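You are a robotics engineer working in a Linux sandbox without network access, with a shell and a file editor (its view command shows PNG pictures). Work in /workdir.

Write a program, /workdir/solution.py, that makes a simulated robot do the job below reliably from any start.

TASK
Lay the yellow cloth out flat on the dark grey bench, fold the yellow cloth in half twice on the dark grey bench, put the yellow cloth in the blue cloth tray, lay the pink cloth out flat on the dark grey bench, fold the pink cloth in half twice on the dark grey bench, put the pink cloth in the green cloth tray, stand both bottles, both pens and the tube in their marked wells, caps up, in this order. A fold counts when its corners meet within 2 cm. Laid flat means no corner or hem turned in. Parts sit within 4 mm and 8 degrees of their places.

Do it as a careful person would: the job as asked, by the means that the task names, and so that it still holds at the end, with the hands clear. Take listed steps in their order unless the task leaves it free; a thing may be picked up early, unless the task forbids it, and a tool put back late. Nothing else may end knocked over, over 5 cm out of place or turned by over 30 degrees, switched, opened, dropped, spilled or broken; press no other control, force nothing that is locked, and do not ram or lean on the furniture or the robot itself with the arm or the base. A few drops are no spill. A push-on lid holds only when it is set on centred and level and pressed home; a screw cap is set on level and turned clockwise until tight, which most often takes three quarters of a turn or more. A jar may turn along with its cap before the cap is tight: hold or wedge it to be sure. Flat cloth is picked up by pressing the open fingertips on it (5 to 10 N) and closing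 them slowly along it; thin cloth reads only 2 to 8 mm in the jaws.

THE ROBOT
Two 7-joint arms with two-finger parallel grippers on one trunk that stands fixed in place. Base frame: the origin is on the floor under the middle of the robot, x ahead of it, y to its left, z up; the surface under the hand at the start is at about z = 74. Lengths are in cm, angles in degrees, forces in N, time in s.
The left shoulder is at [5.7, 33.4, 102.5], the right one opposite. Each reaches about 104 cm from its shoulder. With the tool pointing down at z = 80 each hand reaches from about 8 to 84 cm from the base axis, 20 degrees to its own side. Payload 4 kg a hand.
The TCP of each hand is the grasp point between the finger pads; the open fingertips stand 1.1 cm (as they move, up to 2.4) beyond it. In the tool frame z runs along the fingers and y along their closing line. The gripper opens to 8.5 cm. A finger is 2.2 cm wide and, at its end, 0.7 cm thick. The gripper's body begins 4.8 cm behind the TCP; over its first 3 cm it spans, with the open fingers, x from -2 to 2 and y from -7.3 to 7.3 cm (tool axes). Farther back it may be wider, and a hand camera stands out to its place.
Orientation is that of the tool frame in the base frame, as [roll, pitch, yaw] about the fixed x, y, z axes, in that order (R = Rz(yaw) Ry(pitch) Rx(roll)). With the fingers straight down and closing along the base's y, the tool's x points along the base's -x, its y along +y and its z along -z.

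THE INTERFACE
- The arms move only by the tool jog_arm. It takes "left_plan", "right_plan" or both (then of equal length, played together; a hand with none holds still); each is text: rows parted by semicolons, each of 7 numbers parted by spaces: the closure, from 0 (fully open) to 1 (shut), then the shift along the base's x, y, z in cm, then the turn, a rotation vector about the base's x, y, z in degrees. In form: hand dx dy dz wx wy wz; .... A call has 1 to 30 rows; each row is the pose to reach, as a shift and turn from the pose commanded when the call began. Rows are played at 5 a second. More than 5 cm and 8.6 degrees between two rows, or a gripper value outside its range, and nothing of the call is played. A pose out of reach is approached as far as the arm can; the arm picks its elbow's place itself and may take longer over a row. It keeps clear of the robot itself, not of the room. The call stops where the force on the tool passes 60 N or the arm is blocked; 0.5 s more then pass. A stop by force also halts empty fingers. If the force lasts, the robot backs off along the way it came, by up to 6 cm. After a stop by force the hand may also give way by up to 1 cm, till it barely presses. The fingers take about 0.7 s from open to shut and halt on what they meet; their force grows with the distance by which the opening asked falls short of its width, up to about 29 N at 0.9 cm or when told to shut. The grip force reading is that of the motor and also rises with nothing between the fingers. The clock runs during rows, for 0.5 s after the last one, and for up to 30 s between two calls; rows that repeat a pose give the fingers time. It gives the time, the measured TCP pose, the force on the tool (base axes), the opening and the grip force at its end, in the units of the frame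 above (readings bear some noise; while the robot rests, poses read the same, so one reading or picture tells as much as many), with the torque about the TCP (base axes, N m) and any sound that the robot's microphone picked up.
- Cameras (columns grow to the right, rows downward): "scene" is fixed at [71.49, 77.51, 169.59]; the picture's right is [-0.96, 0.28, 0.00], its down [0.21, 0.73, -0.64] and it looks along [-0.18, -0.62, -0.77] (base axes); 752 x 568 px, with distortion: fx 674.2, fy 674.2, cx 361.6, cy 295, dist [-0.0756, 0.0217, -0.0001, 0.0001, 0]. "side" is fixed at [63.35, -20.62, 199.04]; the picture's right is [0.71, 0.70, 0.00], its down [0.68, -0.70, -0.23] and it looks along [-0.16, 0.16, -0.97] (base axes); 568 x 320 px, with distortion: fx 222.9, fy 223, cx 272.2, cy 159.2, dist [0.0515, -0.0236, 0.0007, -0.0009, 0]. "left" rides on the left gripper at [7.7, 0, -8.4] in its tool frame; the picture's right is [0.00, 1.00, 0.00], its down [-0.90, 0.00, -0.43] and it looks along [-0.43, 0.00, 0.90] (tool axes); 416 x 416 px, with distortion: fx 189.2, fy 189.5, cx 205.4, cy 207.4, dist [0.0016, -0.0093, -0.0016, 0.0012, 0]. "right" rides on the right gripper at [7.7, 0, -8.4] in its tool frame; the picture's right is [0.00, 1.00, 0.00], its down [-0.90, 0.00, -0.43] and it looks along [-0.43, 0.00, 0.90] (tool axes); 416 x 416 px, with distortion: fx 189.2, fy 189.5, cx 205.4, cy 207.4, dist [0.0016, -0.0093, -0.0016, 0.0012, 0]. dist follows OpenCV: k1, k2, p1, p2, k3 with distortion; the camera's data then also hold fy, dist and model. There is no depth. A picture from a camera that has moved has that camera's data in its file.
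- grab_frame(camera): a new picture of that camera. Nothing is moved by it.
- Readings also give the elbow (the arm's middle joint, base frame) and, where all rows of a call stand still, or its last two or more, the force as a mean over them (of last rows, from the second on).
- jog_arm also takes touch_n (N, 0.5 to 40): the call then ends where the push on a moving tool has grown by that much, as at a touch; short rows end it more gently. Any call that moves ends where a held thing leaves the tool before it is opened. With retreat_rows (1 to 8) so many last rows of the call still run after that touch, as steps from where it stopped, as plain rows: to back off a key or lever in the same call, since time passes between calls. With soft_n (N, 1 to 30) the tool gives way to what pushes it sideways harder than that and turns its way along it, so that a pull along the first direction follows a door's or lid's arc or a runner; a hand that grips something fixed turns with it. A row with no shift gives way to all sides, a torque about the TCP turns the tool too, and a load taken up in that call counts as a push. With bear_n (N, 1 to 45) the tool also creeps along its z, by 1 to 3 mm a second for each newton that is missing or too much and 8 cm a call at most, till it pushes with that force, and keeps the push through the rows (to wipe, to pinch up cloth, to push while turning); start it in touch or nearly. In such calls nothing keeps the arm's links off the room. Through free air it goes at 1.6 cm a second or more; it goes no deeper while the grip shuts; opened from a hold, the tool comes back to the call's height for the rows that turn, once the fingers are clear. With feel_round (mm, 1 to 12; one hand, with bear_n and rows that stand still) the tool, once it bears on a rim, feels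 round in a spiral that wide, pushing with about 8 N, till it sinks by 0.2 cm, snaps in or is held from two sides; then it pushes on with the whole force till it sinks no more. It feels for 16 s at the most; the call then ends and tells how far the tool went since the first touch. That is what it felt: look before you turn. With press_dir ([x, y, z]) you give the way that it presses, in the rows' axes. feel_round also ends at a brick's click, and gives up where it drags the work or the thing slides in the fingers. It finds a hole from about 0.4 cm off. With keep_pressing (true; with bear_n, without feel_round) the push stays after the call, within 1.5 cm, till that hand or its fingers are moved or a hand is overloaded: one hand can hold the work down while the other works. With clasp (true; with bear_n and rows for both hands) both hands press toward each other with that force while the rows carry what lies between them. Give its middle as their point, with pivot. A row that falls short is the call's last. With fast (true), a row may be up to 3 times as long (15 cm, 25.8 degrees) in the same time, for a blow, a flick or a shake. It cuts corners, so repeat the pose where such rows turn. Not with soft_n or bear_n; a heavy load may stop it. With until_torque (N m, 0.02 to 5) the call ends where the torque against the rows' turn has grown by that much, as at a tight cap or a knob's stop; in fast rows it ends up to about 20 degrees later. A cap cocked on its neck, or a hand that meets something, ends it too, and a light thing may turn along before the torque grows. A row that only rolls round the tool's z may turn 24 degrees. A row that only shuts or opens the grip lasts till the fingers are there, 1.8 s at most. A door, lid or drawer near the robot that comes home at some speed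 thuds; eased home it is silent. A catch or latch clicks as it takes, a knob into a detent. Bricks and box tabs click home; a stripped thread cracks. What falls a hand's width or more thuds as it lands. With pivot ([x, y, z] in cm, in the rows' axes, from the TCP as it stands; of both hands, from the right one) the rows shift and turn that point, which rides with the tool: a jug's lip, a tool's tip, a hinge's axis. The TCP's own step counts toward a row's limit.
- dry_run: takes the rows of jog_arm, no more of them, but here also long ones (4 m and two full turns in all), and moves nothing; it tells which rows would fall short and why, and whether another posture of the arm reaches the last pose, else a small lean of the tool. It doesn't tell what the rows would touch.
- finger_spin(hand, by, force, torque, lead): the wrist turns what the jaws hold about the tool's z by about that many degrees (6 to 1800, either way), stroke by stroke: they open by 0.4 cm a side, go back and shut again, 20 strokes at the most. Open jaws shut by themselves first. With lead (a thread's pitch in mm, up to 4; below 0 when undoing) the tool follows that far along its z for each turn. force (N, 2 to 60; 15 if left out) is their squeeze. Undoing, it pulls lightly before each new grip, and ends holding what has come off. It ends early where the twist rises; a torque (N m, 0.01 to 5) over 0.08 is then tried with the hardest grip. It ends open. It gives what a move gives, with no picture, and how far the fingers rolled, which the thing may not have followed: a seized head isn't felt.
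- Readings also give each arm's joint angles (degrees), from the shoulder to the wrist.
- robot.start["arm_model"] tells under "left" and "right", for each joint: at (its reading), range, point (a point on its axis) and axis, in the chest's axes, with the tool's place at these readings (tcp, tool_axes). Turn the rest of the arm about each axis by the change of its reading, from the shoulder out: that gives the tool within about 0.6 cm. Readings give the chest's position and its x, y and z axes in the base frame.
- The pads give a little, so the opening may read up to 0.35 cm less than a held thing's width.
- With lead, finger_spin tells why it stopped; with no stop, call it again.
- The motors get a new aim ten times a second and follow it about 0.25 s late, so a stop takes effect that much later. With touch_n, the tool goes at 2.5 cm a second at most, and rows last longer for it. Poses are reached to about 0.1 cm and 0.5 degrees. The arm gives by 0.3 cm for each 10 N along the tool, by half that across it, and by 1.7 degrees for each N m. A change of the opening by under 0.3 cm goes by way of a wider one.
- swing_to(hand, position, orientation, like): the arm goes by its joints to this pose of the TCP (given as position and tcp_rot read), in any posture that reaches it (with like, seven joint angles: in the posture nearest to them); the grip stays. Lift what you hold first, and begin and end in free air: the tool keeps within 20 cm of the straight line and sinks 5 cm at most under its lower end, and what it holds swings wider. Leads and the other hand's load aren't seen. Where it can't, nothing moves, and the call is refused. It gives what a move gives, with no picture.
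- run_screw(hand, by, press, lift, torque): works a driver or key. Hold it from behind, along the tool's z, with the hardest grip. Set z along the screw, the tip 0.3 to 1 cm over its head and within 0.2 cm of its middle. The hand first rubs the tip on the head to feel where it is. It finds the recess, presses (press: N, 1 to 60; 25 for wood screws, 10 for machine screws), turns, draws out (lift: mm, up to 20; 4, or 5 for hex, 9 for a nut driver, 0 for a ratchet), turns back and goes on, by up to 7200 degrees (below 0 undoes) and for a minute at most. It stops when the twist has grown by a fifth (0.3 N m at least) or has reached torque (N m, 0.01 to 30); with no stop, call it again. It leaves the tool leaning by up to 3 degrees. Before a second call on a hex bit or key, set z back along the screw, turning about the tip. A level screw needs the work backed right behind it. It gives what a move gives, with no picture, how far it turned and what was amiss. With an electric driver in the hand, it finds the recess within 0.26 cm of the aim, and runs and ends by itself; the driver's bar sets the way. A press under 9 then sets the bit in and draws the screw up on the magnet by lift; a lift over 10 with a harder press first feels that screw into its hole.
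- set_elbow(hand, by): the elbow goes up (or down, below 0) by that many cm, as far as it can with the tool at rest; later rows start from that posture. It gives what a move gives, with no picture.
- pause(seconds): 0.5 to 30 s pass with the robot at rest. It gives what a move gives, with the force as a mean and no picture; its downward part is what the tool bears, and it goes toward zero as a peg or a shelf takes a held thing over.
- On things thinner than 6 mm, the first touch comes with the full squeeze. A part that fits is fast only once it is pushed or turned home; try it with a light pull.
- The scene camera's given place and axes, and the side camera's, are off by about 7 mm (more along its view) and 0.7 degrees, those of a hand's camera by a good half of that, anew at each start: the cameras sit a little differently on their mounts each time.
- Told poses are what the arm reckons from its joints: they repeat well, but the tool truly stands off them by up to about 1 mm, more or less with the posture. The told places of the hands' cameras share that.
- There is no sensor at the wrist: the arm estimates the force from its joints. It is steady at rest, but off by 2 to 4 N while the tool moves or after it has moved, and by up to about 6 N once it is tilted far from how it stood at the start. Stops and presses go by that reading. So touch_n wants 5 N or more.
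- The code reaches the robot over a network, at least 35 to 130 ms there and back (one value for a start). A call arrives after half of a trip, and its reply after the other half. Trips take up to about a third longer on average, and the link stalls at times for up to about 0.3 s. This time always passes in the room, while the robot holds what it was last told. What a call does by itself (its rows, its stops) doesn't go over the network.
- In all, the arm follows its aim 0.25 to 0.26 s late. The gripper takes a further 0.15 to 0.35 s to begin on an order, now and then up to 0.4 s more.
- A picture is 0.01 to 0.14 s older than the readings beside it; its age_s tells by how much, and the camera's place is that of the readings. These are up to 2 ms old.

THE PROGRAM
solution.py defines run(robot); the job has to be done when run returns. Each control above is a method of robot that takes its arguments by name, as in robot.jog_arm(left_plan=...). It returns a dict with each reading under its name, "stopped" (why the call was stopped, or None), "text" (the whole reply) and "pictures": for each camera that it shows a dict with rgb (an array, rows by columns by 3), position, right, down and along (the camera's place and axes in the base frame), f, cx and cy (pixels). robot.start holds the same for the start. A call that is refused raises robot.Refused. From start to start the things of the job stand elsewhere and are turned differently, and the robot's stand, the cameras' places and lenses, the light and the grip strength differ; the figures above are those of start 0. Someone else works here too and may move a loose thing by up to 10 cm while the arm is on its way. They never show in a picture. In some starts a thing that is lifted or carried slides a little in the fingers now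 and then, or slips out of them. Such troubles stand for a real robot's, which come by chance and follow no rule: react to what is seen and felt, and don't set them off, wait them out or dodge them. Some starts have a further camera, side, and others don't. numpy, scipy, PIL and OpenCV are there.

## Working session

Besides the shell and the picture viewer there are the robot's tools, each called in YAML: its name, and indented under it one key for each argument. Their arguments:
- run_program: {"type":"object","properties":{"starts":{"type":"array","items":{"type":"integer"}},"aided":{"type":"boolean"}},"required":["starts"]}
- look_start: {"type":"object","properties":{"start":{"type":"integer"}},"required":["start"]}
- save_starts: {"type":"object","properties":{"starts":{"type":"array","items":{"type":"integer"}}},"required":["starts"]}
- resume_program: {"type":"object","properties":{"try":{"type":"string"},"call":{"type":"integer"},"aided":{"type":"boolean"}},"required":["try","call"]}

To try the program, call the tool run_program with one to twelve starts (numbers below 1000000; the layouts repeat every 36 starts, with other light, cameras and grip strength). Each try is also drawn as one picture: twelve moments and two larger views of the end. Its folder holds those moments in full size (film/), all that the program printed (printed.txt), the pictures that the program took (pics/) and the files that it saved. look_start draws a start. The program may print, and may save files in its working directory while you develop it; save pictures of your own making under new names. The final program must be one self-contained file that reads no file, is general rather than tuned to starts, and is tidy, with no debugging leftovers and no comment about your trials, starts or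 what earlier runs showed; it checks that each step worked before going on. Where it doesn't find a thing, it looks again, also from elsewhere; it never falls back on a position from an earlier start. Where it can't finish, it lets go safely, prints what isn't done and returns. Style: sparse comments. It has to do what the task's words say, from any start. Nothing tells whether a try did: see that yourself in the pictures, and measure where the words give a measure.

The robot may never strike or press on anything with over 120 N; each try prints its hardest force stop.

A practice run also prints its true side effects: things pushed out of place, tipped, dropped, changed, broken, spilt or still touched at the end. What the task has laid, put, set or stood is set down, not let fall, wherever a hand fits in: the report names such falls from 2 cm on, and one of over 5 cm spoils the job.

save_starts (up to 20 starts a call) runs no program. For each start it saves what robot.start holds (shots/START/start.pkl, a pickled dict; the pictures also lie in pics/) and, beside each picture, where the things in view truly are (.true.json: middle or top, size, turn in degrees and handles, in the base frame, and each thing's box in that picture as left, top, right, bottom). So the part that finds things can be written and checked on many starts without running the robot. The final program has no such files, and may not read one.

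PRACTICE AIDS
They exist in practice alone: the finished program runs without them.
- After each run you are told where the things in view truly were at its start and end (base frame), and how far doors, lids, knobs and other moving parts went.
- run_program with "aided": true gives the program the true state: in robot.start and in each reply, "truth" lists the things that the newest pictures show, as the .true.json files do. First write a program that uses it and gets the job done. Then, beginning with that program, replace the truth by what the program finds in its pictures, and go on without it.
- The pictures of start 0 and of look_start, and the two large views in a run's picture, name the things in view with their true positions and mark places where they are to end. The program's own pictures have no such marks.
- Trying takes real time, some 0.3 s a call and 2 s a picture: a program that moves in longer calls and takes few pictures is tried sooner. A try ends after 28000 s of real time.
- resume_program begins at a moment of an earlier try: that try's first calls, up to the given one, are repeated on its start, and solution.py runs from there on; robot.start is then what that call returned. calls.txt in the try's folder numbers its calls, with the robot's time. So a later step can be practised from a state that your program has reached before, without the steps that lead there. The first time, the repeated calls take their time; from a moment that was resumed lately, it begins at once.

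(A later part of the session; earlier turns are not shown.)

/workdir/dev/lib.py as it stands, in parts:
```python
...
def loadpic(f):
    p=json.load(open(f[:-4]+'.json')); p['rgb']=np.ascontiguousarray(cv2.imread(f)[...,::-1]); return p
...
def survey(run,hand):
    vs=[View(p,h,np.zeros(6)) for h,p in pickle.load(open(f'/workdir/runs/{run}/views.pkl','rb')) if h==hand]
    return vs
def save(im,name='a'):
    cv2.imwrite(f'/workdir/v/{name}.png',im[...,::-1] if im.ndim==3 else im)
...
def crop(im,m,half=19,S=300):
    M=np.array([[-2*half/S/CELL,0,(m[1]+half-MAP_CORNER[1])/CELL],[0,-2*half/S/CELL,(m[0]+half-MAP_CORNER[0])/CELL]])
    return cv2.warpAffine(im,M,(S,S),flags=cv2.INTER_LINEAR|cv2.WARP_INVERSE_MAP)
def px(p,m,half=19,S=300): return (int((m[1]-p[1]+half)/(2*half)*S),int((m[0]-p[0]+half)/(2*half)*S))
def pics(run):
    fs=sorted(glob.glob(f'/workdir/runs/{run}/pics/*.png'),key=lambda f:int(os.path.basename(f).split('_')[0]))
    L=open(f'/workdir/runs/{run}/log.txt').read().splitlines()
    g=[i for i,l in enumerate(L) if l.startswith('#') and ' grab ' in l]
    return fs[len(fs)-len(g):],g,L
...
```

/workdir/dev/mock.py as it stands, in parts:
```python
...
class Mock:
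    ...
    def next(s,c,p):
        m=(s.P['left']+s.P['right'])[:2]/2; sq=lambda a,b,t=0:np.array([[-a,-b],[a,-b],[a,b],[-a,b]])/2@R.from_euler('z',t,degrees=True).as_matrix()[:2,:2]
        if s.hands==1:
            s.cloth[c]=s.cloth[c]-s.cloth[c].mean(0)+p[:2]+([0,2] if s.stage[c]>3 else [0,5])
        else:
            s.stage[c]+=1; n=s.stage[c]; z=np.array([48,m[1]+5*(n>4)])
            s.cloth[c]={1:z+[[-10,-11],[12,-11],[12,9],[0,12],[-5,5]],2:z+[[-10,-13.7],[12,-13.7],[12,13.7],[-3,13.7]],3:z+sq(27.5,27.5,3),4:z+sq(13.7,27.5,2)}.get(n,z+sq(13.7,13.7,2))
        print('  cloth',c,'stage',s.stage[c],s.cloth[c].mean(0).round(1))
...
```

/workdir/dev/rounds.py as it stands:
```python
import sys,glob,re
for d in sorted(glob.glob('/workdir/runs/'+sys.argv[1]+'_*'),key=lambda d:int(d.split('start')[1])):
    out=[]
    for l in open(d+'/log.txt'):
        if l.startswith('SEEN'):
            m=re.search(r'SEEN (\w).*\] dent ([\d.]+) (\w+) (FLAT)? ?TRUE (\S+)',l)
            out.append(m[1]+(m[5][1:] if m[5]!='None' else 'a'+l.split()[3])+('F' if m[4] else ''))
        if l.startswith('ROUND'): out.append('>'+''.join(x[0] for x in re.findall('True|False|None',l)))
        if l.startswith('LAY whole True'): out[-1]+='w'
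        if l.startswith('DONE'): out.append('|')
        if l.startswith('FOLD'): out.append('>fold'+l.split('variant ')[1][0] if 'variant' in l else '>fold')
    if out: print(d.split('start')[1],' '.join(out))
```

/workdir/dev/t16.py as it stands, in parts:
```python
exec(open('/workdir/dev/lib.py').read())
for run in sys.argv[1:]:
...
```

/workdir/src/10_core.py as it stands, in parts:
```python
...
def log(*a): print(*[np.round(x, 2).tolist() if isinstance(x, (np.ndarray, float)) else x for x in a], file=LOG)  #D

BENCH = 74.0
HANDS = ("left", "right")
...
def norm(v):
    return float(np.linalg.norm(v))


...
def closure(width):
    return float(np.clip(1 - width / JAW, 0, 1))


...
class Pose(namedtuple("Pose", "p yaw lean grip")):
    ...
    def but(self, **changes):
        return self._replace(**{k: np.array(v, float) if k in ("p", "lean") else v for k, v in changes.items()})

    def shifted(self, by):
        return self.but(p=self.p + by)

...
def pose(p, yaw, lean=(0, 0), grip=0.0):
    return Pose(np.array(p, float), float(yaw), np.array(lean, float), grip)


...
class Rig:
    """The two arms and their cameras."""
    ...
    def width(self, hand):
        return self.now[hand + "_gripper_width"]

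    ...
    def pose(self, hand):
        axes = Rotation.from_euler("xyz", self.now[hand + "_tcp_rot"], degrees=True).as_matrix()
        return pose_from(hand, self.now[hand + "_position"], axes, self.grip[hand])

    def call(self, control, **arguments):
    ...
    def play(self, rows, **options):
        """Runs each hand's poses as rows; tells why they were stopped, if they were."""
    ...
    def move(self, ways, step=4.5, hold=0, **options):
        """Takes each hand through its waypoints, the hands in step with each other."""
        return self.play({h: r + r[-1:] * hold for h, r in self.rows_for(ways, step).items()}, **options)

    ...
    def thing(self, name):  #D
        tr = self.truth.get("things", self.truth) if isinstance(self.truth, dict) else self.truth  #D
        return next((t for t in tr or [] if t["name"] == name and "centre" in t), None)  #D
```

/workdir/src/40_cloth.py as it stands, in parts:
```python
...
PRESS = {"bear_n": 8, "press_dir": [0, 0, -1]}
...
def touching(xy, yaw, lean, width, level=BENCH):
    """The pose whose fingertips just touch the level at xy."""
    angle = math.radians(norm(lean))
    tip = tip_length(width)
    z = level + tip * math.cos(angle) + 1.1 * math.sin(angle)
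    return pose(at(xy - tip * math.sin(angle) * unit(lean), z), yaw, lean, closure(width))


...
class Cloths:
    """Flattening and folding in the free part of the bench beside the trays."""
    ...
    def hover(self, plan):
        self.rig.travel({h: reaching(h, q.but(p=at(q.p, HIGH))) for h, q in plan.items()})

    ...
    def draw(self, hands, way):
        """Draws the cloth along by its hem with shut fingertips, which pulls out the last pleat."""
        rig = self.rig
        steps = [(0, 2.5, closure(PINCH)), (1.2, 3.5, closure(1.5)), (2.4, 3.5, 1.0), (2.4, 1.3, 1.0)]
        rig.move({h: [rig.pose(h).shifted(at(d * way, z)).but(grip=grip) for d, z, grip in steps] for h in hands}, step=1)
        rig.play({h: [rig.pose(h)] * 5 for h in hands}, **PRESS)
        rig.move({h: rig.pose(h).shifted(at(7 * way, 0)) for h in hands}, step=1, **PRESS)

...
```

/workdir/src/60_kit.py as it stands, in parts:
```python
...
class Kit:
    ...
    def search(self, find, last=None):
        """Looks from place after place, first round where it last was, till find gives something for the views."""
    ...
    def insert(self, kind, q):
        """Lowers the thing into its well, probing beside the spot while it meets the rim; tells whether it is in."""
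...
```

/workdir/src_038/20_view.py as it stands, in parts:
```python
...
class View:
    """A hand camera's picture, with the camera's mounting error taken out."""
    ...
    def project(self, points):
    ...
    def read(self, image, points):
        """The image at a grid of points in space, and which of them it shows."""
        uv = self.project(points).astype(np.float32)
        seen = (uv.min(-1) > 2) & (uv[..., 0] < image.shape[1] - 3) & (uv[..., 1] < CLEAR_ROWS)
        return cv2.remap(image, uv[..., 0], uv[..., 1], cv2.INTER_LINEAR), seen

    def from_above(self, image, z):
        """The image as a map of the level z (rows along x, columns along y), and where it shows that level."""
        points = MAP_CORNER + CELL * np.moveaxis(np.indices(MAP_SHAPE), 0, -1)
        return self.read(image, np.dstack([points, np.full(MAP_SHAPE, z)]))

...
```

```bash
cd /workdir && cat > dev/foldpics.py <<'E'
# foldpics.py RUN key : scene crops at SPY moments after FOLD lines + the ortho view after
import sys; sys.path.insert(0,'/workdir/dev')
from lib import *
rows=[]
S=int(sys.argv[3]) if len(sys.argv)>3 else 250
for d in sorted(glob.glob('/workdir/runs/'+sys.argv[1]+'*')):
    run=os.path.basename(d); fs,g,L=pics(run)
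    for i,l in enumerate(L):
        if l.startswith(sys.argv[2]):
            ims=[]
            for j in range(i+1,len(L)):
                if L[j].startswith('SPY'):
                    f=fs[max(k for k,x in enumerate(g) if x<j)]
                    v=View(loadpic(f),'scene',np.zeros(6))
                    c=np.array(eval(L[j][L[j].index('[['):])).mean(0)
                    u=v.project(c+[4,-4,4]); h=75
                    im=cv2.getRectSubPix(v.rgb,(2*h,2*h),(float(u[0]),float(u[1])))
                    ims.append(cv2.resize(im,(S,S),interpolation=cv2.INTER_CUBIC))
                if L[j].startswith('SEEN'):
                    k=max(k for k,x in enumerate(g) if x<j)
                    c=np.array(eval(L[j][L[j].index('[['):])).mean(0)
                    for f in fs[k-1:k+1]:
                        v=View(loadpic(f),'h',np.zeros(6)); u=v.project(c+[6,-6,0]); h=55
                        ims.append(cv2.resize(cv2.getRectSubPix(v.rgb,(2*h,2*h),(float(u[0]),float(u[1]))),(S,S),interpolation=cv2.INTER_CUBIC))
                    break
            ims+=[np.zeros((S,S,3),np.uint8)]*(4-len(ims))
            rows.append(np.hstack(ims[:4]))
if len(rows)%2: rows.append(rows[0]*0)
save(np.vstack([np.hstack(rows[i:i+2]) for i in range(0,len(rows),2)]))
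E
python3 dev/foldpics.py 039 "FOLD False" 240
```

```text
(no output)
```

View /workdir/v/a.png

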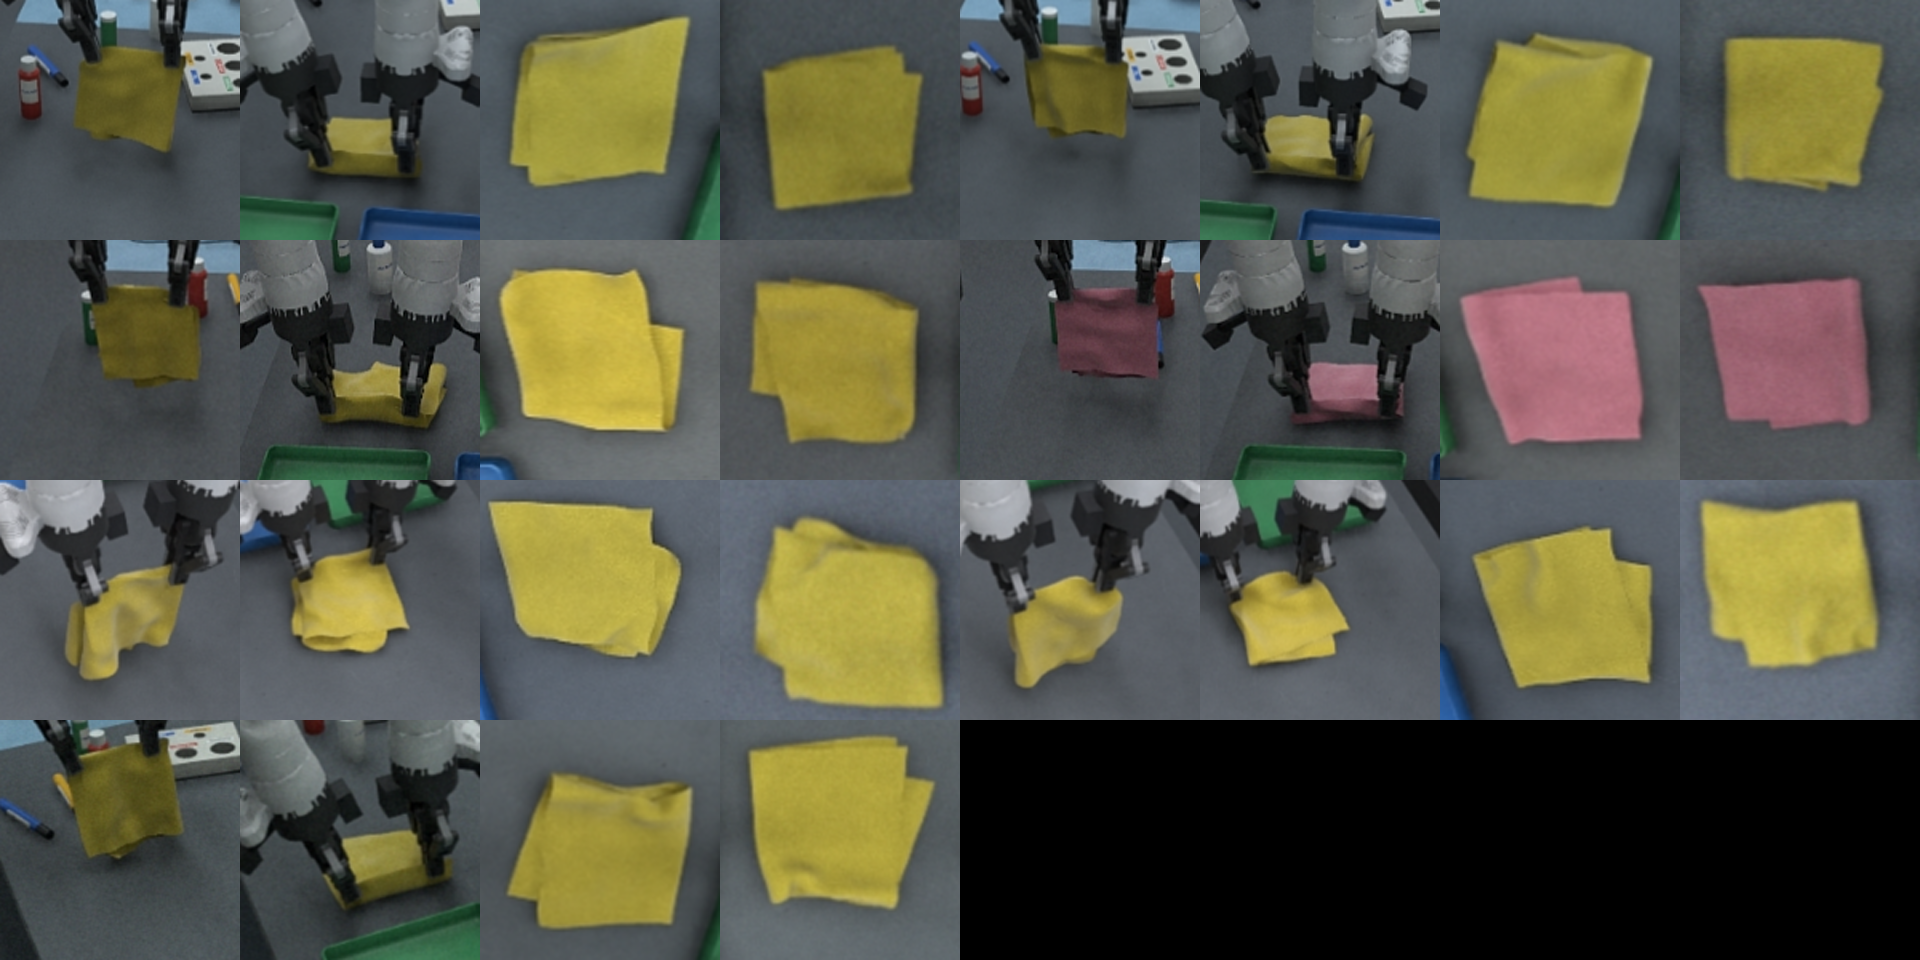

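```bash
cd /workdir && diff <(sed -n '/def spread/,/def unmoved/p' src_038/40_cloth.py) <(sed -n '/def spread/,/def unmoved/p' src/40_cloth.py); cat > dev/laypics.py <<'E'
# laypics.py RUN lo hi : after each whole-hem lay, ortho view with the held hem at the top
import sys; sys.path.insert(0,'/workdir/dev')
from lib import *
import re
S=190; ims=[]
for d in sorted(glob.glob('/workdir/runs/'+sys.argv[1]+'*')):
    run=os.path.basename(d); fs,g,L=pics(run)
    mounts=dict(zip(HANDS,[np.array(eval(l[6:l.index(']')+1])) for l in L if l.startswith('mount')]))
    for i,l in enumerate(L):
        if l.startswith('LAY whole True'):
            way=float(l.split()[4])
            j=next((j for j in range(i,len(L)) if L[j].startswith('SEEN')),None)
            if j is None: continue
            m=re.search(r'TRUE (\S+)',L[j])
            if m[1]=='None' or not float(sys.argv[2])<=float(m[1])<=float(sys.argv[3]): continue
            k=max(k for k,x in enumerate(g) if x<j)
            c=np.array(eval(L[j][L[j].index('[['):]))
            v=View(loadpic(fs[k]),'right',mounts['right'])
            mid=(c.min(0)+c.max(0))[:2]/2
            im=crop(v.from_above(v.rgb,BENCH+.3)[0],mid,19,S)
            im=np.clip((im.astype(float)-np.percentile(im,5))*255/(np.percentile(im,99.5)-np.percentile(im,5)),0,255).astype(np.uint8)
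            for p in c: cv2.circle(im,px(p,mid,19,S),2,(255,0,0),-1)
            if way<0: im=np.ascontiguousarray(im[::-1,::-1])
            cv2.putText(im,'%s#%s %s %+d'%(run.split('start')[1],L[g[k]].split()[0][1:],m[1],way),(2,S-4),0,.4,(0,255,255))
            ims.append(im)
ims+=[ims[0]*0]*(-len(ims)%9)
save(np.vstack([np.hstack(ims[i:i+9]) for i in range(0,len(ims),9)]))
E
python3 dev/laypics.py 039 0 0.965
```

```text
1,2c1,2
<     def spread(self, hands, way, lean=0, drag=0):
<         """Sets the fingertips down and opens them along the cloth, which draws the pinched ridge flat."""
---
>     def spread(self, hands, way, span=PINCH):
>         """Sets the fingertips down and opens the leading one along the cloth, which draws the pinched ridge flat."""
7,20c7,20
<             angle, tip = math.radians(lean * width / PINCH), tip_length(width)
<             ahead = width + 0.7 + tip * math.sin(angle) - (width / 2 + 0.7) * math.cos(angle)
<             up = tip * math.cos(angle) + (width / 2 + 0.5) * math.sin(angle) - tip_length(0) - 0.25
<             return q.but(p=q.p + at(ahead * way, up), lean=-math.degrees(angle) * way, grip=closure(width))
< 
<         rig.play({h: [opened(rig.pose(h), width) for width in [*np.linspace(0, PINCH, 9)[1:], PINCH, PINCH]] for h in hands})
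<         if lean:
<             rig.move({h: rig.pose(h).shifted(at(drag * way, 0)) for h in hands}, step=1, **PRESS)
<         elif drag:
<             rig.move({h: [rig.pose(h).shifted([0, 0, 2.5]), rig.pose(h).shifted(at(1.2 * way, 3.5)).but(grip=closure(1.5)),
<                           rig.pose(h).shifted(at(2.4 * way, 3.5)).but(grip=1.0), rig.pose(h).shifted(at(2.4 * way, 1.3)).but(grip=1.0)]
<                       for h in hands}, step=1)
<             rig.play({h: [rig.pose(h)] * 5 for h in hands}, **PRESS)
<             rig.move({h: rig.pose(h).shifted(at(drag * way, 0)) for h in hands}, step=1, **PRESS)
---
>             return q.but(p=q.p + at(width / 2 * way, tip_length(width) - tip_length(0) - 0.25), grip=closure(width))
> 
>         rig.play({h: [opened(rig.pose(h), width) for width in [*np.linspace(0, span, 9)[1:], span, span]] for h in hands})
> 
>     def draw(self, hands, way):
>         """Draws the cloth along by its hem with shut fingertips, which pulls out the last pleat."""
>         rig = self.rig
>         steps = [(0, 2.5, closure(PINCH)), (1.2, 3.5, closure(1.5)), (2.4, 3.5, 1.0), (2.4, 1.3, 1.0)]
>         rig.move({h: [rig.pose(h).shifted(at(d * way, z)).but(grip=grip) for d, z, grip in steps] for h in hands}, step=1)
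>         rig.play({h: [rig.pose(h)] * 5 for h in hands}, **PRESS)
>         rig.move({h: rig.pose(h).shifted(at(7 * way, 0)) for h in hands}, step=1, **PRESS)
> 
>     def lift_off(self, hands):
>         rig = self.rig
22c22
<             if not rig.move({h: rig.pose(h).but(p=at(rig.pose(h).p, BENCH + 8), grip=min(rig.grip[h], 0.85)) for h in hands}):
---
>             if not rig.move({h: reaching(h, rig.pose(h).but(p=at(rig.pose(h).p, BENCH + 9), grip=min(rig.grip[h], 0.85))) for h in hands}):
33a34,35
>         self.hover({hand: q})
>         self.led = np.zeros(2)
52c54
<     def lay(self, patch, whole_hem):
---
>     def lay(self, patch, spots):
58,59c60,63
<         path = [(-25, 26.5), (-3, 6), (2, 6)] if whole_hem else [(-21, 32), (5, 6.5), (11, 6.5)]
<         back, lean, drag = [(2.5, 13, 7), (2.5, 0, 7), (1.0, 13, 6), (1.0, 0, 6), (0, 0, 5)][self.variant % 5]
---
>         by_hem = all(spot.flat for spot in spots.values())
>         whole_hem = by_hem and norm(line) > CLOTH - 6
>         # The lower edge meets the bench at a low angle, so that it trails and is not turned under.
>         path = [(-25, 29.5), (-25, 26), (-25, 26), (-17, 23.3), (-1, 6), (2, 6)] if by_hem else [(-21, 32), (5, 6.5), (11, 6.5)]
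60a65
>         self.led = way * (1 if whole_hem else 6)
66c71,72
<         log("LAY whole", whole_hem, "way", way[0], "span", norm(line), "taut", 2 * half + 0.5, "variant", (back, lean, drag))  #D
---
>         log("LAY whole", whole_hem, "way", way[0], "span", norm(line), "taut", 2 * half + 0.5)  #D
>         if by_hem: self.spy("hanging")  #D
69d74
<             self.variant += 1  #D
72,148c77,88
<                 ways[h].append(ways[h][-1].shifted(at(-back * way, -3.0)))
<         if self.carry(ways) and whole_hem:
<             self.spread(HANDS, way, lean, drag)
< 
<     # ---- steps
< 
<     def flatten(self, colour, around):
<         """Lays the cloth down by the best two spots, again and again, till its outline is the full square."""
<         patch = self.observe(colour, around)
<         for _ in range(ROUNDS):
<             self.flats += patch.flat  #D
<             if patch.flat and self.flats > 1:
<                 return patch
<             for grips in (self.hem_grips, self.corner_grips, self.heap_grips):
<                 plan, spots = self.best_pair(grips(patch))
<                 if plan:
<                     break
<             log("ROUND", grips.__name__, plan and [(np.round(spots[h].xy, 1).tolist(), spots[h].flat) for h in HANDS])  #D
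<             if not plan:
<                 hand = "left" if patch.middle[1] > 0 else "right"
<                 self.trail(hand, patch, self.centre + [10, -12 * SIDE[hand]], self.centre + [-4, 12 * SIDE[hand]])
<             else:
<                 if self.take(patch, plan, spots):
<                     self.lay(patch, grips == self.hem_grips)
<                 if any(self.rig.grip[h] > 0.9 for h in HANDS):
<                     self.let_go(HANDS)
<             patch = self.observe(colour)
<         if not patch.flat:
<             raise Trouble(f"the {colour} cloth would not lie flat")
<         return patch
< 
<     def fold(self, patch, first):
<         """Lifts the cloth along a middle line and lays the two hanging halves down together."""
<         quad = patch.quad
<         middles = (quad + np.roll(quad, -1, 0)) / 2
<         lines = [(middles[k], middles[k + 2]) for k in (0, 1)]
<         a, b = min(lines, key=lambda line: abs(unit(line[1] - line[0])[0]) if first else norm(line[1] - line[0]))
<         along = unit(b - a)
<         inset = FROM_SIDE if first else (norm(b - a) - 10.4) / 2
<         ends = [Spot(xy, [across(along)], True) for xy in (a + inset * along, b - inset * along)]
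<         way = np.array([1.0, 0.0] if first else [0.0, -1.0])
<         middle = np.array([48.0, self.centre[1] + 2]) if first else patch.middle
<         choices = [(*self.pair_plan(spots, goal), spots, goal) for goal in ([90] if first else [0, 180])
<                    for spots in (dict(zip(HANDS, ends)), dict(zip(HANDS, ends[::-1])))]
<         _, plan, spots, goal = min(choices, key=lambda choice: choice[0])
<         log("FOLD", first, goal, plan and [(np.round(q.p, 1).tolist(), round(q.yaw), np.round(q.lean).tolist()) for q in plan.values()])  #D
<         if plan and self.take(patch, plan, spots):
<             poses = self.hang(np.zeros(2), at(middle - 9 * way, BENCH + 17), goal)
<             path = [(12, -11.7), (16, -13.4)]
<             if poses and self.carry({h: [q.shifted(at(d * way, z)) for d, z in path] for h, q in poses.items()}, step=2):
<                 self.rig.move({h: self.rig.pose(h).but(grip=closure(3)) for h in HANDS}, hold=2)
<                 self.rig.move({h: [self.rig.pose(h).shifted(at(2 * way, z)) for z in (3, 8)] for h in HANDS})
<         if any(self.rig.grip[h] > 0.9 for h in HANDS):
<             self.let_go(HANDS)
<         return middle
< 
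<     def put_in(self, patch, tray):
<         """Takes the folded cloth by its last fold and lays it in the tray."""
<         rig, hand = self.rig, "right"
<         middles = (patch.quad + np.roll(patch.quad, -1, 0)) / 2
<         k = int(np.argmin(middles[:, 1]))
<         inward = unit(middles[k - 2] - middles[k])
<         spot = Spot(middles[k] + FROM_HEM * inward, [inward], True)
<         way = min((unit(edge) for edge in tray - np.roll(tray, 1, 0)), key=lambda edge: edge[1])
<         turn = wrap(bearing(way) - bearing(-inward))
<         options = self.grip_options(hand, spot)
<         rig.travel({"left": resting("left")})
<         if options and self.take(patch, {hand: options[0][1]}, {hand: spot}):
<             q = rig.pose(hand)
<             path = [(-11, 13.5), (-2, 5.2), (1, 5), (0, 3.9)]
<             ways = [q.but(p=at(q.p[:2] + 3 * inward, BENCH + 13.5))]
<             ways += [q.but(p=at(tray.mean(0) + d * way, BENCH + z), yaw=q.yaw + turn, lean=(0, 0)) for d, z in path]
<             if self.carry({hand: ways}, step=2.5):
<                 self.spread([hand], way)
<         if rig.grip[hand] > 0.9:
<             self.let_go([hand])
< ROUNDS = 7  #D
---
>                 ways[h].append(ways[h][-1].shifted(at(-2.5 * way, -3.0)))
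>         if self.carry(ways, step=4.3 if by_hem else 3.5) and whole_hem:
>             self.spread(HANDS, way)
>             self.draw(HANDS, way)
>             self.lift_off(HANDS)
> 
>     def spy(self, what):  #D
>         self.rig.call("grab_frame", camera="scene")  #D
>         t = self.rig.thing(self.colour + " cloth")  #D
>         log("SPY", what, t and t["top_z"], t and t["own_corners"])  #D
> 
>     def unmoved(self, patch, hands):
```

View /workdir/v/a.png

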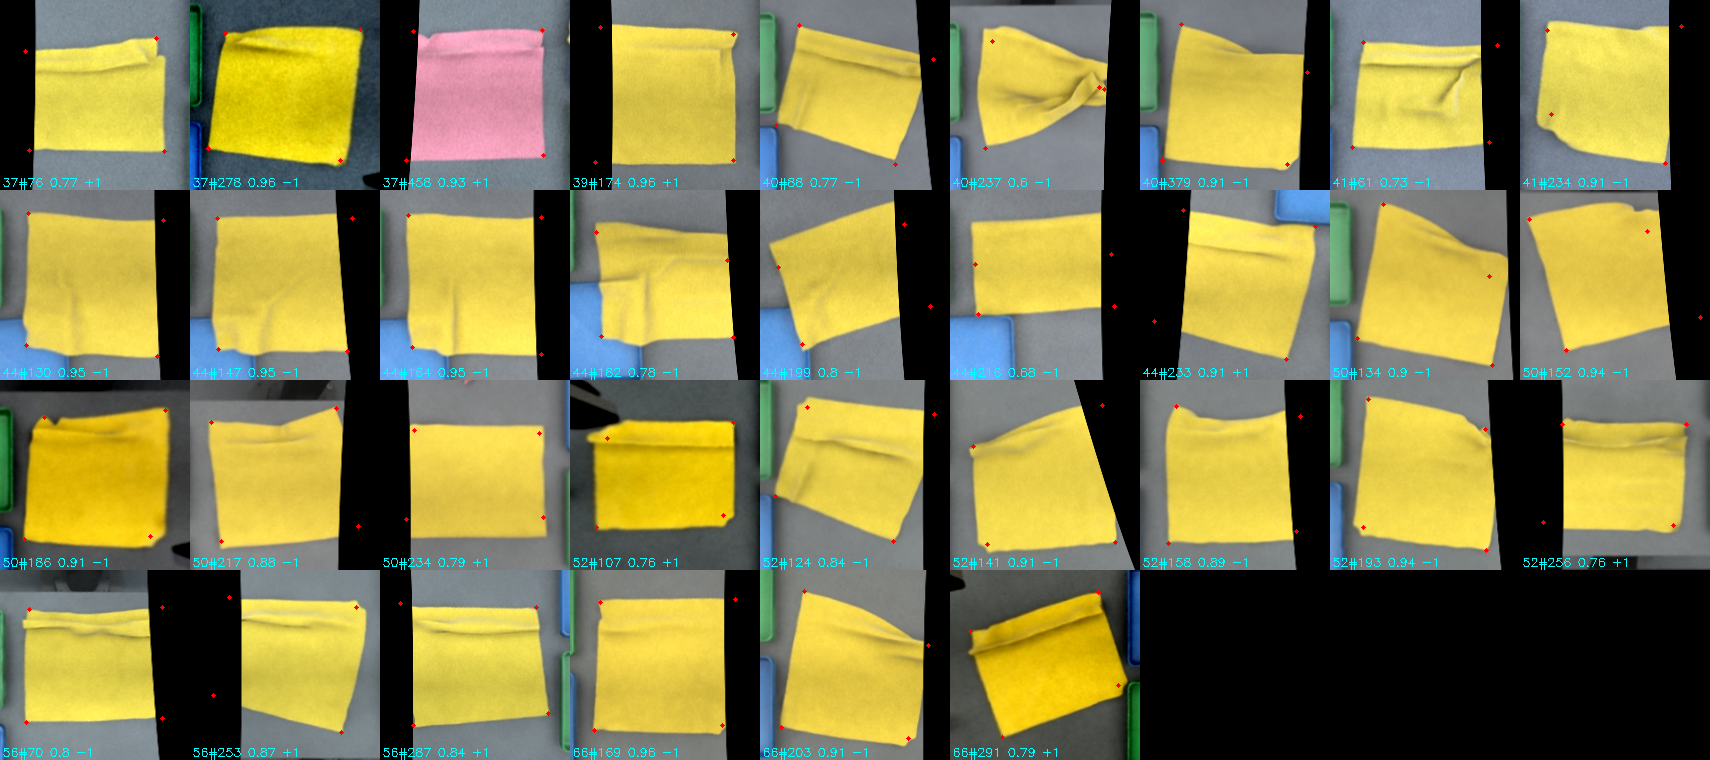

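```bash
cd /workdir && python3 dev/rounds.py 038; grep -B14 -A14 -n "^#76 " runs/039_start37/log.txt | cut -c1-220; which gcc cc g++ clang tcc; python3 -c "import numba" ; python3 -c "import mujoco"
```

```text
1 p.3 y.31 >FF y.38 >TF y.63 y.63 >TTw y.0F >TTw y.0F >fold y.53 >fold y.27 y.25
4 p.28 p.28 y.29 >FT y.62 >TT y.71 >TT y.77 >FT y.83 >TTw y.83 >TTw y.74 >TTw y.95
5 p.31 y.3 >FF y.7 >TT y.76 >TTw y.76 >TTw y.94 >TTw y.85 >TTw y.82 >TTw y.78
11 p.3 y.33 >FF y.65 >FT y.9 >TT y.86 >TTw y.98 >TT y.78 >TTw y.92 >TTw y.9
14 p.31 y.27 >FF y.56 >TTw y.0F >TTw y.76 >TTw y.97F >fold y.5 >fold y.28 y.28
16 p.27 y.32 >FF y.51 >TTw y.0F >TTw y.0F >fold y.5 >fold y.26 y.24
23 p.32 p.32 y.29 >FF y.48 >FT y.69 >TT y.71 >TT y.77 >TT y.73 >TTw y.98F >TTw y.94
29 p.31 p.31 y.32 >TF y.71 >TTw y.81 >TT y.77 >TTw y.77 >TT y.74 >TTw y.64 >TT y.67
30 p.31 y.32 >FF y.41 >FF y.39 >FF y.46 >TTw y.99F >TTw y.98F >fold y.54 >fold y.3 y.3
87-#64 jog_ 12s t=163.0 l 20.8 10.2 102.8 y92 l0,-0 F1,-3,-2 w0.29/26 r 20.8 -13.1 103.1 y-91 l0,-0 F1,2,0 w0.29/26   
88-#65 jog_ 5s t=164.3 l 20.9 10.7 103.0 y92 l0,-0 F0,-5,-0 w0.29/26 r 20.9 -13.7 103.1 y-91 l0,-0 F0,6,-1 w0.29/26  {'touch_n': 5} stopped in row 3 (right hand): the force on the tool changed by as much as was asked; th
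89-LAY whole True way 1.0 span 22.99 taut 24.33
90-#66 grab 2s t=164.3 scene  
91-SPY hanging 103.2 [[19.6, -15.5, 80.3], [22.2, -14.5, 99.7], [21.0, 12.6, 99.6], [21.9, 11.5, 80.0]]
92-#67 jog_ 12s t=168.3 l 45.4 10.5 77.0 y91 l0,0 F1,-2,2 w0.29/26 r 45.4 -13.5 76.9 y-91 l0,0 F2,2,2 w0.29/26   
93-#68 jog_ 6s t=169.8 l 45.4 10.4 76.7 y91 l0,0 F-0,-2,8 w0.29/26 r 45.5 -13.4 76.7 y-91 l0,0 F0,-0,8 w0.29/26  {'bear_n': 8, 'press_dir': [0, 0, -1]} 
94-#69 jog_ 9s t=172.9 l 48.4 10.5 76.0 y91 l-0,0 F-2,0,11 w6.17/3 r 48.5 -13.5 76.0 y-91 l0,-0 F-1,1,8 w6.12/2   
95-#70 jog_ 2s t=174.0 l 48.4 10.5 76.9 y91 l0,0 F0,-2,2 w6.00/0 r 48.4 -13.5 76.9 y-91 l0,-0 F-0,2,2 w6.05/0   stopped in row 3 (left hand): the held thing left the tool; the commanded pose is now the measured one
96-#71 jog_ 9s t=176.6 l 48.5 10.4 76.8 y91 l0,0 F0,-2,8 w0.29/26 r 48.4 -13.4 76.8 y-91 l0,-0 F-1,1,7 w0.29/26  {'bear_n': 8, 'press_dir': [0, 0, -1]} 
97-#72 jog_ 6s t=178.5 l 55.3 10.4 76.8 y91 l0,0 F-2,-2,10 w0.29/26 r 55.4 -13.4 76.7 y-91 l0,-0 F-2,1,10 w0.29/26  {'bear_n': 8, 'press_dir': [0, 0, -1]} 
98-#73 jog_ 5s t=180.7 l 55.4 10.5 82.5 y91 l0,0 F1,-2,-1 w1.27/0 r 55.5 -13.6 82.6 y-91 l0,-0 F0,2,-0 w1.27/0   
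99-#74 jog_ 2s t=182.5 l 46.0 11.1 107.0 y91 l0,-0 F1,-1,0 w8.52/0 r 45.9 -14.0 107.0 y-91 l0,-0 F0,2,-0 w8.52/0   
100-#75 grab 1s t=182.5 left  
101:#76 grab 1s t=182.5 right  
102-SEEN yellow area 566 [26.6, 22.6, 27.9, 18.8] dent 1.7 whole  TRUE 0.77 76.3 [22.6, 26.3, 19.9, 27.1] at [[37.1, -15.1, 74.1], [59.6, -13.4, 74.4], [57.1, 12.8, 74.1], [37.2, 12.0, 74.3]]
103-ROUND stale 1 [([41.4, 10.2], True), ([41.1, -13.1], True)]
104-#77 jog_ 2s t=184.5 l 41.4 10.1 86.9 y90 l-0,1 F1,-2,1 w6.05/0 r 41.1 -13.0 87.0 y-90 l-0,-0 F-1,1,1 w6.05/0   
105-#78 jog_ 2s t=185.7 l 41.4 10.2 76.8 y90 l-0,0 F0,-2,0 w6.07/0 r 41.0 -13.1 76.7 y-90 l-0,-0 F0,0,1 w6.05/0   
106-#79 jog_ 8s t=188.6 l 41.4 10.1 76.0 y90 l0,-0 F1,-2,9 w6.00/3 r 41.1 -13.2 76.0 y-90 l0,0 F0,-1,8 w6.07/1  {'bear_n': 8, 'press_dir': [0, 0, -1]} 
107-#80 jog_ 24s t=198.2 l 41.5 10.1 76.6 y90 l0,-0 F1,-3,7 w0.31/26 r 41.2 -13.1 76.5 y-90 l0,0 F1,2,8 w1.32/26  {'bear_n': 8, 'press_dir': [0, 0, -1]} 
108-#81 jog_ 10s t=201.5 l 70.9 10.2 103.1 y90 l11,-4 F1,-2,-1 w0.31/26 r 70.8 -13.1 103.1 y-89 l10,3 F-2,1,-1 w1.27/26   
109-#82 jog_ 4s t=202.8 l 70.8 10.5 103.1 y90 l11,-5 F1,-4,-1 w0.31/26 r 70.8 -13.6 103.0 y-89 l10,3 F-1,3,0 w1.27/26  {'touch_n': 5} stopped in row 3 (right hand): the force on the tool changed by as much as was asked; 
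110-LAY whole True way -1.0 span 23.13 taut 24.14
111-#83 grab 2s t=202.8 scene  
112-SPY hanging 102.9 [[70.3, -14.4, 98.9], [71.3, -14.0, 80.1], [71.6, 13.5, 80.9], [69.9, 11.6, 100.0]]
113-#84 jog_ 10s t=206.0 l 46.5 10.4 77.0 y90 l-0,0 F0,-2,2 w0.31/27 r 46.5 -13.3 77.0 y-89 l-0,-0 F-1,2,1 w1.32/25   
114-#85 jog_ 5s t=207.6 l 46.6 10.4 76.7 y90 l0,0 F-2,-4,8 w0.31/26 r 46.6 -13.3 76.7 y-89 l0,-0 F1,2,8 w1.27/26  {'bear_n': 8, 'press_dir': [0, 0, -1]} 
115-#86 jog_ 9s t=210.6 l 43.8 10.4 76.1 y90 l1,1 F0,0,10 w5.83/2 r 43.7 -13.4 76.0 y-89 l0,-0 F2,1,8 w6.07/2   which: no gcc in (/usr/local/sbin:/usr/local/bin:/usr/sbin:/usr/bin:/sbin:/bin)
which: no cc in (/usr/local/sbin:/usr/local/bin:/usr/sbin:/usr/bin:/sbin:/bin)
which: no g++ in (/usr/local/sbin:/usr/local/bin:/usr/sbin:/usr/bin:/sbin:/bin)
which: no clang in (/usr/local/sbin:/usr/local/bin:/usr/sbin:/usr/bin:/sbin:/bin)
which: no tcc in (/usr/local/sbin:/usr/local/bin:/usr/sbin:/usr/bin:/sbin:/bin)
Traceback (most recent call last):
  File "<string>", line 1, in <module>
    import numba
ModuleNotFoundError: No module named 'numba'
```

```bash
cd /workdir && for r in 038_start1 038_start16; do grep -E "^(SEEN|FOLD)" runs/$r/log.txt | cut -c1-230; grep -n -B1 "^SEEN" runs/$r/log.txt | grep "#" | cut -c1-40 | tr '\n' ' '; done; grep -h "^SEEN" runs/033*/log.txt | cut -c1-220
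```

```text
SEEN pink area 208 [15.0, 18.3, 9.4, 20.6] dent 2.91 whole  TRUE 0.3 79.2 [7.4, 12.6, 11.5, 7.8] at [[51.3, -13.9, 74.1], [58.2, -11.3, 74.1], [70.6, -13.4, 74.1], [59.1, -13.7, 74.9]]
SEEN yellow area 224 [17.5, 18.0, 16.0, 12.9] dent 4.54 whole  TRUE 0.31 80.7 [8.0, 13.9, 10.7, 10.4] at [[49.8, 13.5, 74.1], [53.0, 6.2, 74.1], [65.7, 11.9, 74.1], [58.2, 19.6, 74.1]]
SEEN yellow area 275 [10.9, 24.2, 11.9, 23.5] dent 2.49 whole  TRUE 0.38 77.9 [19.2, 1.8, 12.6, 5.5] at [[45.3, 8.6, 74.1], [41.7, -10.2, 75.0], [40.6, -8.8, 75.5], [43.6, 3.4, 74.9]]
SEEN yellow area 460 [26.9, 18.6, 26.0, 16.7] dent 2.32 CUT  TRUE 0.63 78.0 [26.0, 11.2, 22.9, 11.8] at [[28.6, 9.1, 74.1], [53.7, 2.2, 74.1], [50.8, -8.6, 74.3], [28.7, -2.7, 74.8]]
SEEN yellow area 463 [26.8, 18.8, 25.9, 16.9] dent 2.12 whole  TRUE 0.63 78.0 [26.0, 11.2, 22.9, 11.8] at [[28.6, 9.1, 74.1], [53.7, 2.2, 74.1], [50.8, -8.6, 74.3], [28.7, -2.7, 74.8]]
SEEN yellow area 748 [27.6, 27.0, 27.1, 27.0] dent 0.43 whole FLAT TRUE 1.0 75.0 [26.8, 27.5, 27.7, 26.9] at [[59.3, 12.3, 74.1], [60.1, -14.5, 74.1], [32.6, -15.7, 74.1], [32.4, 12.0, 74.1]]
SEEN yellow area 756 [27.9, 27.2, 26.9, 27.3] dent 0.37 whole FLAT TRUE 1.0 74.6 [27.3, 27.6, 27.9, 27.2] at [[59.8, 12.8, 74.1], [60.7, -14.5, 74.1], [33.1, -15.3, 74.1], [32.6, 12.6, 74.1]]
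FOLD True 90 [([46.4, 10.6, 76.0], 91, [0.0, -0.0]), ([46.7, -13.2, 76.0], -89, [0.0, -0.0])]
SEEN yellow area 385 [27.5, 13.6, 27.9, 13.6] dent 0.3 whole  TRUE 0.53 75.8 [27.5, 0.8, 27.9, 1.2] at [[44.1, 14.3, 74.1], [43.7, -13.2, 74.1], [43.1, -13.7, 74.3], [42.9, 14.2, 74.2]]
FOLD False 180 [([44.2, 0.2, 76.2], 181, [8.0, 0.0]), ([55.4, 0.3, 76.3], -179, [-16.0, -0.0])]
SEEN yellow area 200 [13.5, 14.2, 13.9, 14.2] dent 0.47 whole  TRUE 0.27 76.9 [0.9, 2.4, 3.1, 0.7] at [[43.9, 5.3, 74.2], [44.4, 4.6, 74.1], [43.3, 2.5, 74.1], [43.3, 5.6, 74.4]]
SEEN yellow area 175 [13.4, 12.2, 13.4, 13.8] dent 1.13 whole  TRUE 0.25 77.4 [1.8, 2.8, 2.1, 0.7] at [[53.7, -20.5, 74.5], [55.5, -20.7, 74.5], [53.2, -22.3, 74.5], [53.1, -20.2, 74.5]]
21-#12 grab 1s t=19.6 right   33-#23 grab 1s t=78.1 right   48-#35 grab 1s t=121.7 right   66-#50 grab 1s t=179.7 right   70-#53 grab 1s t=184.6 right   89-#69 grab 1s t=226.3 right   106-#83 grab 1s t=267.4 right   119-#94 grab 1s t=296.7 right   132-#105 grab 1s t=332.4 right   144-#116 grab 1s t=358.4 right   SEEN pink area 189 [18.4, 6.3, 21.6, 13.8] dent 2.16 whole  TRUE 0.27 79.1 [7.4, 12.3, 13.7, 5.9] at [[50.8, -16.3, 74.1], [58.0, -14.4, 74.1], [68.8, -20.2, 74.1], [55.9, -16.5, 77.0]]
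SEEN yellow area 221 [21.5, 15.3, 13.8, 13.1] dent 2.5 whole  TRUE 0.32 80.1 [7.4, 18.4, 12.7, 10.0] at [[51.7, 7.8, 74.1], [50.9, 0.5, 75.1], [69.0, 3.5, 74.1], [60.3, 12.8, 74.4]]
SEEN yellow area 376 [25.4, 18.8, 27.5, 10.6] dent 1.72 whole  TRUE 0.51 78.6 [27.3, 9.6, 13.9, 12.8] at [[41.2, 9.8, 74.2], [49.6, -16.2, 74.1], [40.0, -16.3, 74.5], [43.2, -2.8, 75.0]]
SEEN yellow area 738 [27.3, 26.8, 27.0, 26.8] dent 0.42 whole FLAT TRUE 1.0 74.8 [27.0, 27.4, 27.4, 27.0] at [[60.4, 6.8, 74.4], [60.1, -20.2, 74.1], [32.7, -21.1, 74.3], [33.4, 6.3, 74.1]]
SEEN yellow area 740 [27.1, 27.4, 27.2, 26.5] dent 0.4 whole FLAT TRUE 1.0 74.9 [27.5, 26.8, 27.2, 27.5] at [[61.0, 7.2, 74.3], [60.3, -20.3, 74.1], [33.5, -20.1, 74.1], [33.5, 7.1, 74.1]]
FOLD True 90 [([47.1, 5.0, 76.0], 89, [-0.0, -0.0]), ([46.6, -18.3, 76.0], -91, [-0.0, -0.0])]
SEEN yellow area 370 [13.5, 26.4, 13.2, 27.8] dent 0.95 whole  TRUE 0.5 76.1 [26.5, 3.8, 27.1, 1.0] at [[43.6, 9.7, 74.1], [47.6, -16.5, 74.1], [44.2, -18.2, 74.3], [43.1, 8.9, 74.4]]
FOLD False 0 [([55.5, -4.1, 76.3], 181, [-16.0, -0.0]), ([44.3, -4.4, 76.2], -179, [8.0, 0.0])]
SEEN yellow area 191 [13.5, 12.6, 13.8, 16.0] dent 2.02 whole  TRUE 0.26 77.3 [1.2, 5.9, 4.9, 3.0] at [[45.9, 1.7, 74.2], [46.5, 0.7, 74.1], [44.8, -5.0, 74.1], [43.6, -0.2, 74.1]]
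SEEN yellow area 168 [14.7, 13.4, 11.5, 12.5] dent 1.61 whole  TRUE 0.24 78.9 [0.2, 2.1, 1.0, 2.5] at [[54.1, -25.7, 74.6], [54.2, -25.8, 74.5], [53.5, -27.8, 74.5], [52.5, -27.6, 74.7]]
21-#12 grab 1s t=20.1 right   33-#23 grab 1s t=53.0 right   52-#39 grab 1s t=104.8 right   71-#55 grab 1s t=143.2 right   89-#70 grab 1s t=183.5 right   102-#81 grab 1s t=204.2 right   115-#92 grab 1s t=230.2 right   127-#103 grab 1s t=251.7 right   
```

```bash
cd /workdir && cat > dev/laystat.py <<'E'
import sys,glob,re,os
res={}
for d in sorted(glob.glob('/workdir/runs/'+sys.argv[1]+'_*')):
    L=open(d+'/log.txt').read().splitlines()
    for i,l in enumerate(L):
        if l.startswith('LAY whole True'):
            j=next((j for j in range(i,len(L)) if L[j].startswith('SEEN')),None)
            if j is None: continue
            stops=[re.sub(r'.*hand\): ','',m)[:22] for m in L[i:j] if 'stopped' in m or 'fell' in m or 'short' in m]
            w=[re.findall(r'w([\d.]+)/',m) for m in L[i:j] if ' jog_' in m]
            multi=max(map(float,w[0]))>0.42
            res.setdefault((tuple(stops),multi),[]).append(re.search(r'TRUE (\S+)',L[j])[1])
for k,v in res.items(): print(k,sorted(v))
E
python3 dev/laystat.py 039; echo; python3 dev/laystat.py 038; grep -h "stopped" runs/039*/log.txt | sed -e 's/.*stopped in row [0-9]* ([a-z]* hand): //' | cut -c1-70 | sort | uniq -c | sort -rn
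```

```text
((), False) ['0.6', '0.76', '0.78', '0.79', '0.79', '0.84', '0.84', '0.88', '0.9', '0.91', '0.91', '0.91', '0.91', '0.91', '0.91', '0.94', '0.94', '0.95', '0.95', '0.95', '0.96', '0.96', '0.97', '0.97', '0.97', '0.98', '0.98', '0.98', '0.98', '0.98', '0.98', '0.98', '0.98', '0.98', '0.99', '0.99', '0.99', '0.99', '0.99', '0.99', '1.0', '1.0', '1.0']
(('the held thing left th',), False) ['0.76', '0.77', '0.8', '0.93', '0.96']
((), True) ['0.68', '0.77', '0.8', '0.87', '0.89', '0.97', '0.97', '0.98', '0.98', '0.98', '0.98', '0.98', '0.98', '0.98', '0.99', '0.99', '0.99', '1.0', '1.0', '1.0', '1.0', '1.0']
(('the held thing left th',), True) ['0.73']

((), True) ['0.74', '0.78', '0.82', '0.95', '1.0']
((), False) ['0.76', '0.76', '0.77', '0.81', '0.83', '0.85', '0.9', '0.92', '0.94', '0.94', '0.97', '0.98', '0.98', '0.98', '0.99', '1.0', '1.0', '1.0', '1.0']
(('the held thing left th',), False) ['0.64']
    162 the force on the tool changed by as much as was asked; the commanded p
     17 the held thing left the tool; the commanded pose is now the measured o
```

```bash
cd /workdir && cat dev/build.py; cat dev/ed.py; grep -E "^(mount|zone)" runs/038_start1/log.txt runs/038_start16/log.txt; sed -n 92,96p runs/038_start1/calls.txt | cut -c1-200
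```

```text
import sys,glob,re
# build.py [final] [extra files...] -> solution.py
args=sys.argv[1:]
final='final' in args
extra=[a for a in args if a!='final']
txt=''.join(open(f).read() for f in sorted(glob.glob('/workdir/src/*.py')))
for f in extra: txt+='\n'+open(f).read()
if final:
    txt=''.join(l for l in txt.splitlines(True) if not l.rstrip().endswith('#D'))
    txt=re.sub(r'\n{4,}','\n\n\n',txt).rstrip()+'\n'
compile(txt,'solution.py','exec')
open('/workdir/solution.py','w').write(txt)
def sub(p,a,b):
    p='/workdir/src/'+p if '/' not in p else p
    s=open(p).read(); assert s.count(a)==1,(p,s.count(a),a); open(p,'w').write(s.replace(a,b))
def between(p,a,b,new):
    p='/workdir/src/'+p if '/' not in p else p
    s=open(p).read(); i=s.index(a); j=s.index(b,i) if b else len(s); open(p,'w').write(s[:i]+new+s[j:])
runs/038_start1/log.txt:mount [-0.02, 0.04, 1.46, 0.15, 0.45, -0.24] marks 164 median gap 0.04
runs/038_start1/log.txt:mount [0.39, -0.27, 0.44, 0.13, -0.1, -0.25] marks 122 median gap 0.03
runs/038_start1/log.txt:zone [46.0, -1.7]
runs/038_start16/log.txt:mount [0.35, 0.14, -0.05, 0.05, -0.33, -0.09] marks 116 median gap 0.03
runs/038_start16/log.txt:mount [0.02, -0.2, -1.12, -0.66, 0.1, -0.25] marks 89 median gap 0.06
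runs/038_start16/log.txt:zone [46.0, -6.5]
92 296.7 s jog_arm
93 296.8 s grab_frame
94 296.9 s grab_frame
95 301.8 s jog_arm
96 303.0 s jog_arm
```

```bash
cd /workdir && cat > dev/xb.py <<'E'

def setup(robot, mounts, zone, colour="yellow"):
    rig = Rig(robot)
    rig.mount = dict(zip(HANDS, map(np.array, mounts)))
    for h in HANDS:
        rig.grip[h] = closure(rig.width(h))
    c = Cloths(rig)
    c.centre, c.colour = np.array(zone), colour
    return rig, c

S1 = ([[-0.02, 0.04, 1.46, 0.15, 0.45, -0.24], [0.39, -0.27, 0.44, 0.13, -0.1, -0.25]], [46.0, -1.7])
S16 = ([[0.35, 0.14, -0.05, 0.05, -0.33, -0.09], [0.02, -0.2, -1.12, -0.66, 0.1, -0.25]], [46.0, -6.5])

def shot(c, cam, what=""):
    c.rig.call("grab_frame", camera=cam)
    t = c.rig.thing(c.colour + " cloth")
    s = " ".join("%.1f,%.1f,%.1f" % tuple(p) for p in t["own_corners"]) if t else "-"
    k = np.array(t["own_corners"]) if t else np.zeros((4, 3))
    d = np.round(np.linalg.norm((k - np.roll(k, -1, 0))[:, :2], axis=1), 1).tolist()
    print(what, "w %.2f/%.0f %.2f/%.0f" % (c.rig.width("left"), c.rig.now["left_grip_force"], c.rig.width("right"), c.rig.now["right_grip_force"]), "top", t and t["top_z"], s, d)
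    return k
E
cat > dev/x5.py <<'E'
exec(open('/workdir/dev/xb.py').read()) if False else None
def run(robot):
    rig, c = setup(robot, *S1)
    k = shot(c, "right", "start")
    y = k[:, 1].mean()
    plan = {"left": touching(np.array([44.6, y]), 0, (8, 0), 6), "right": touching(np.array([55.3, y]), -180, (-8, 0), 6)}
    c.hover(plan)
    rig.move({h: [q.shifted([0, 0, 4]), q.shifted([0, 0, 0.9])] for h, q in plan.items()})
    rig.play({h: [rig.pose(h)] * 6 for h in plan}, **PRESS)
    shot(c, "left", "pressed")
    w0 = 6
    for w in (4.5, 3, 2, 1.4, 0.9, 0.5, 0):
        rig.play({h: [rig.pose(h).but(grip=closure(x)) for x in [*np.linspace(w0, w, 4)[1:], w]] for h in plan}, **PRESS)
        shot(c, "left", "w%.1f" % w)
        w0 = w
    for z in (3, 5, 7.5):
        rig.move({h: rig.pose(h).shifted([0, 0, z]) for h in plan}, step=2.5)
        shot(c, "left", "up")
    shot(c, "scene", "hang")
E
python3 dev/build.py dev/xb.py dev/x5.py
```

```text
(no output)
```

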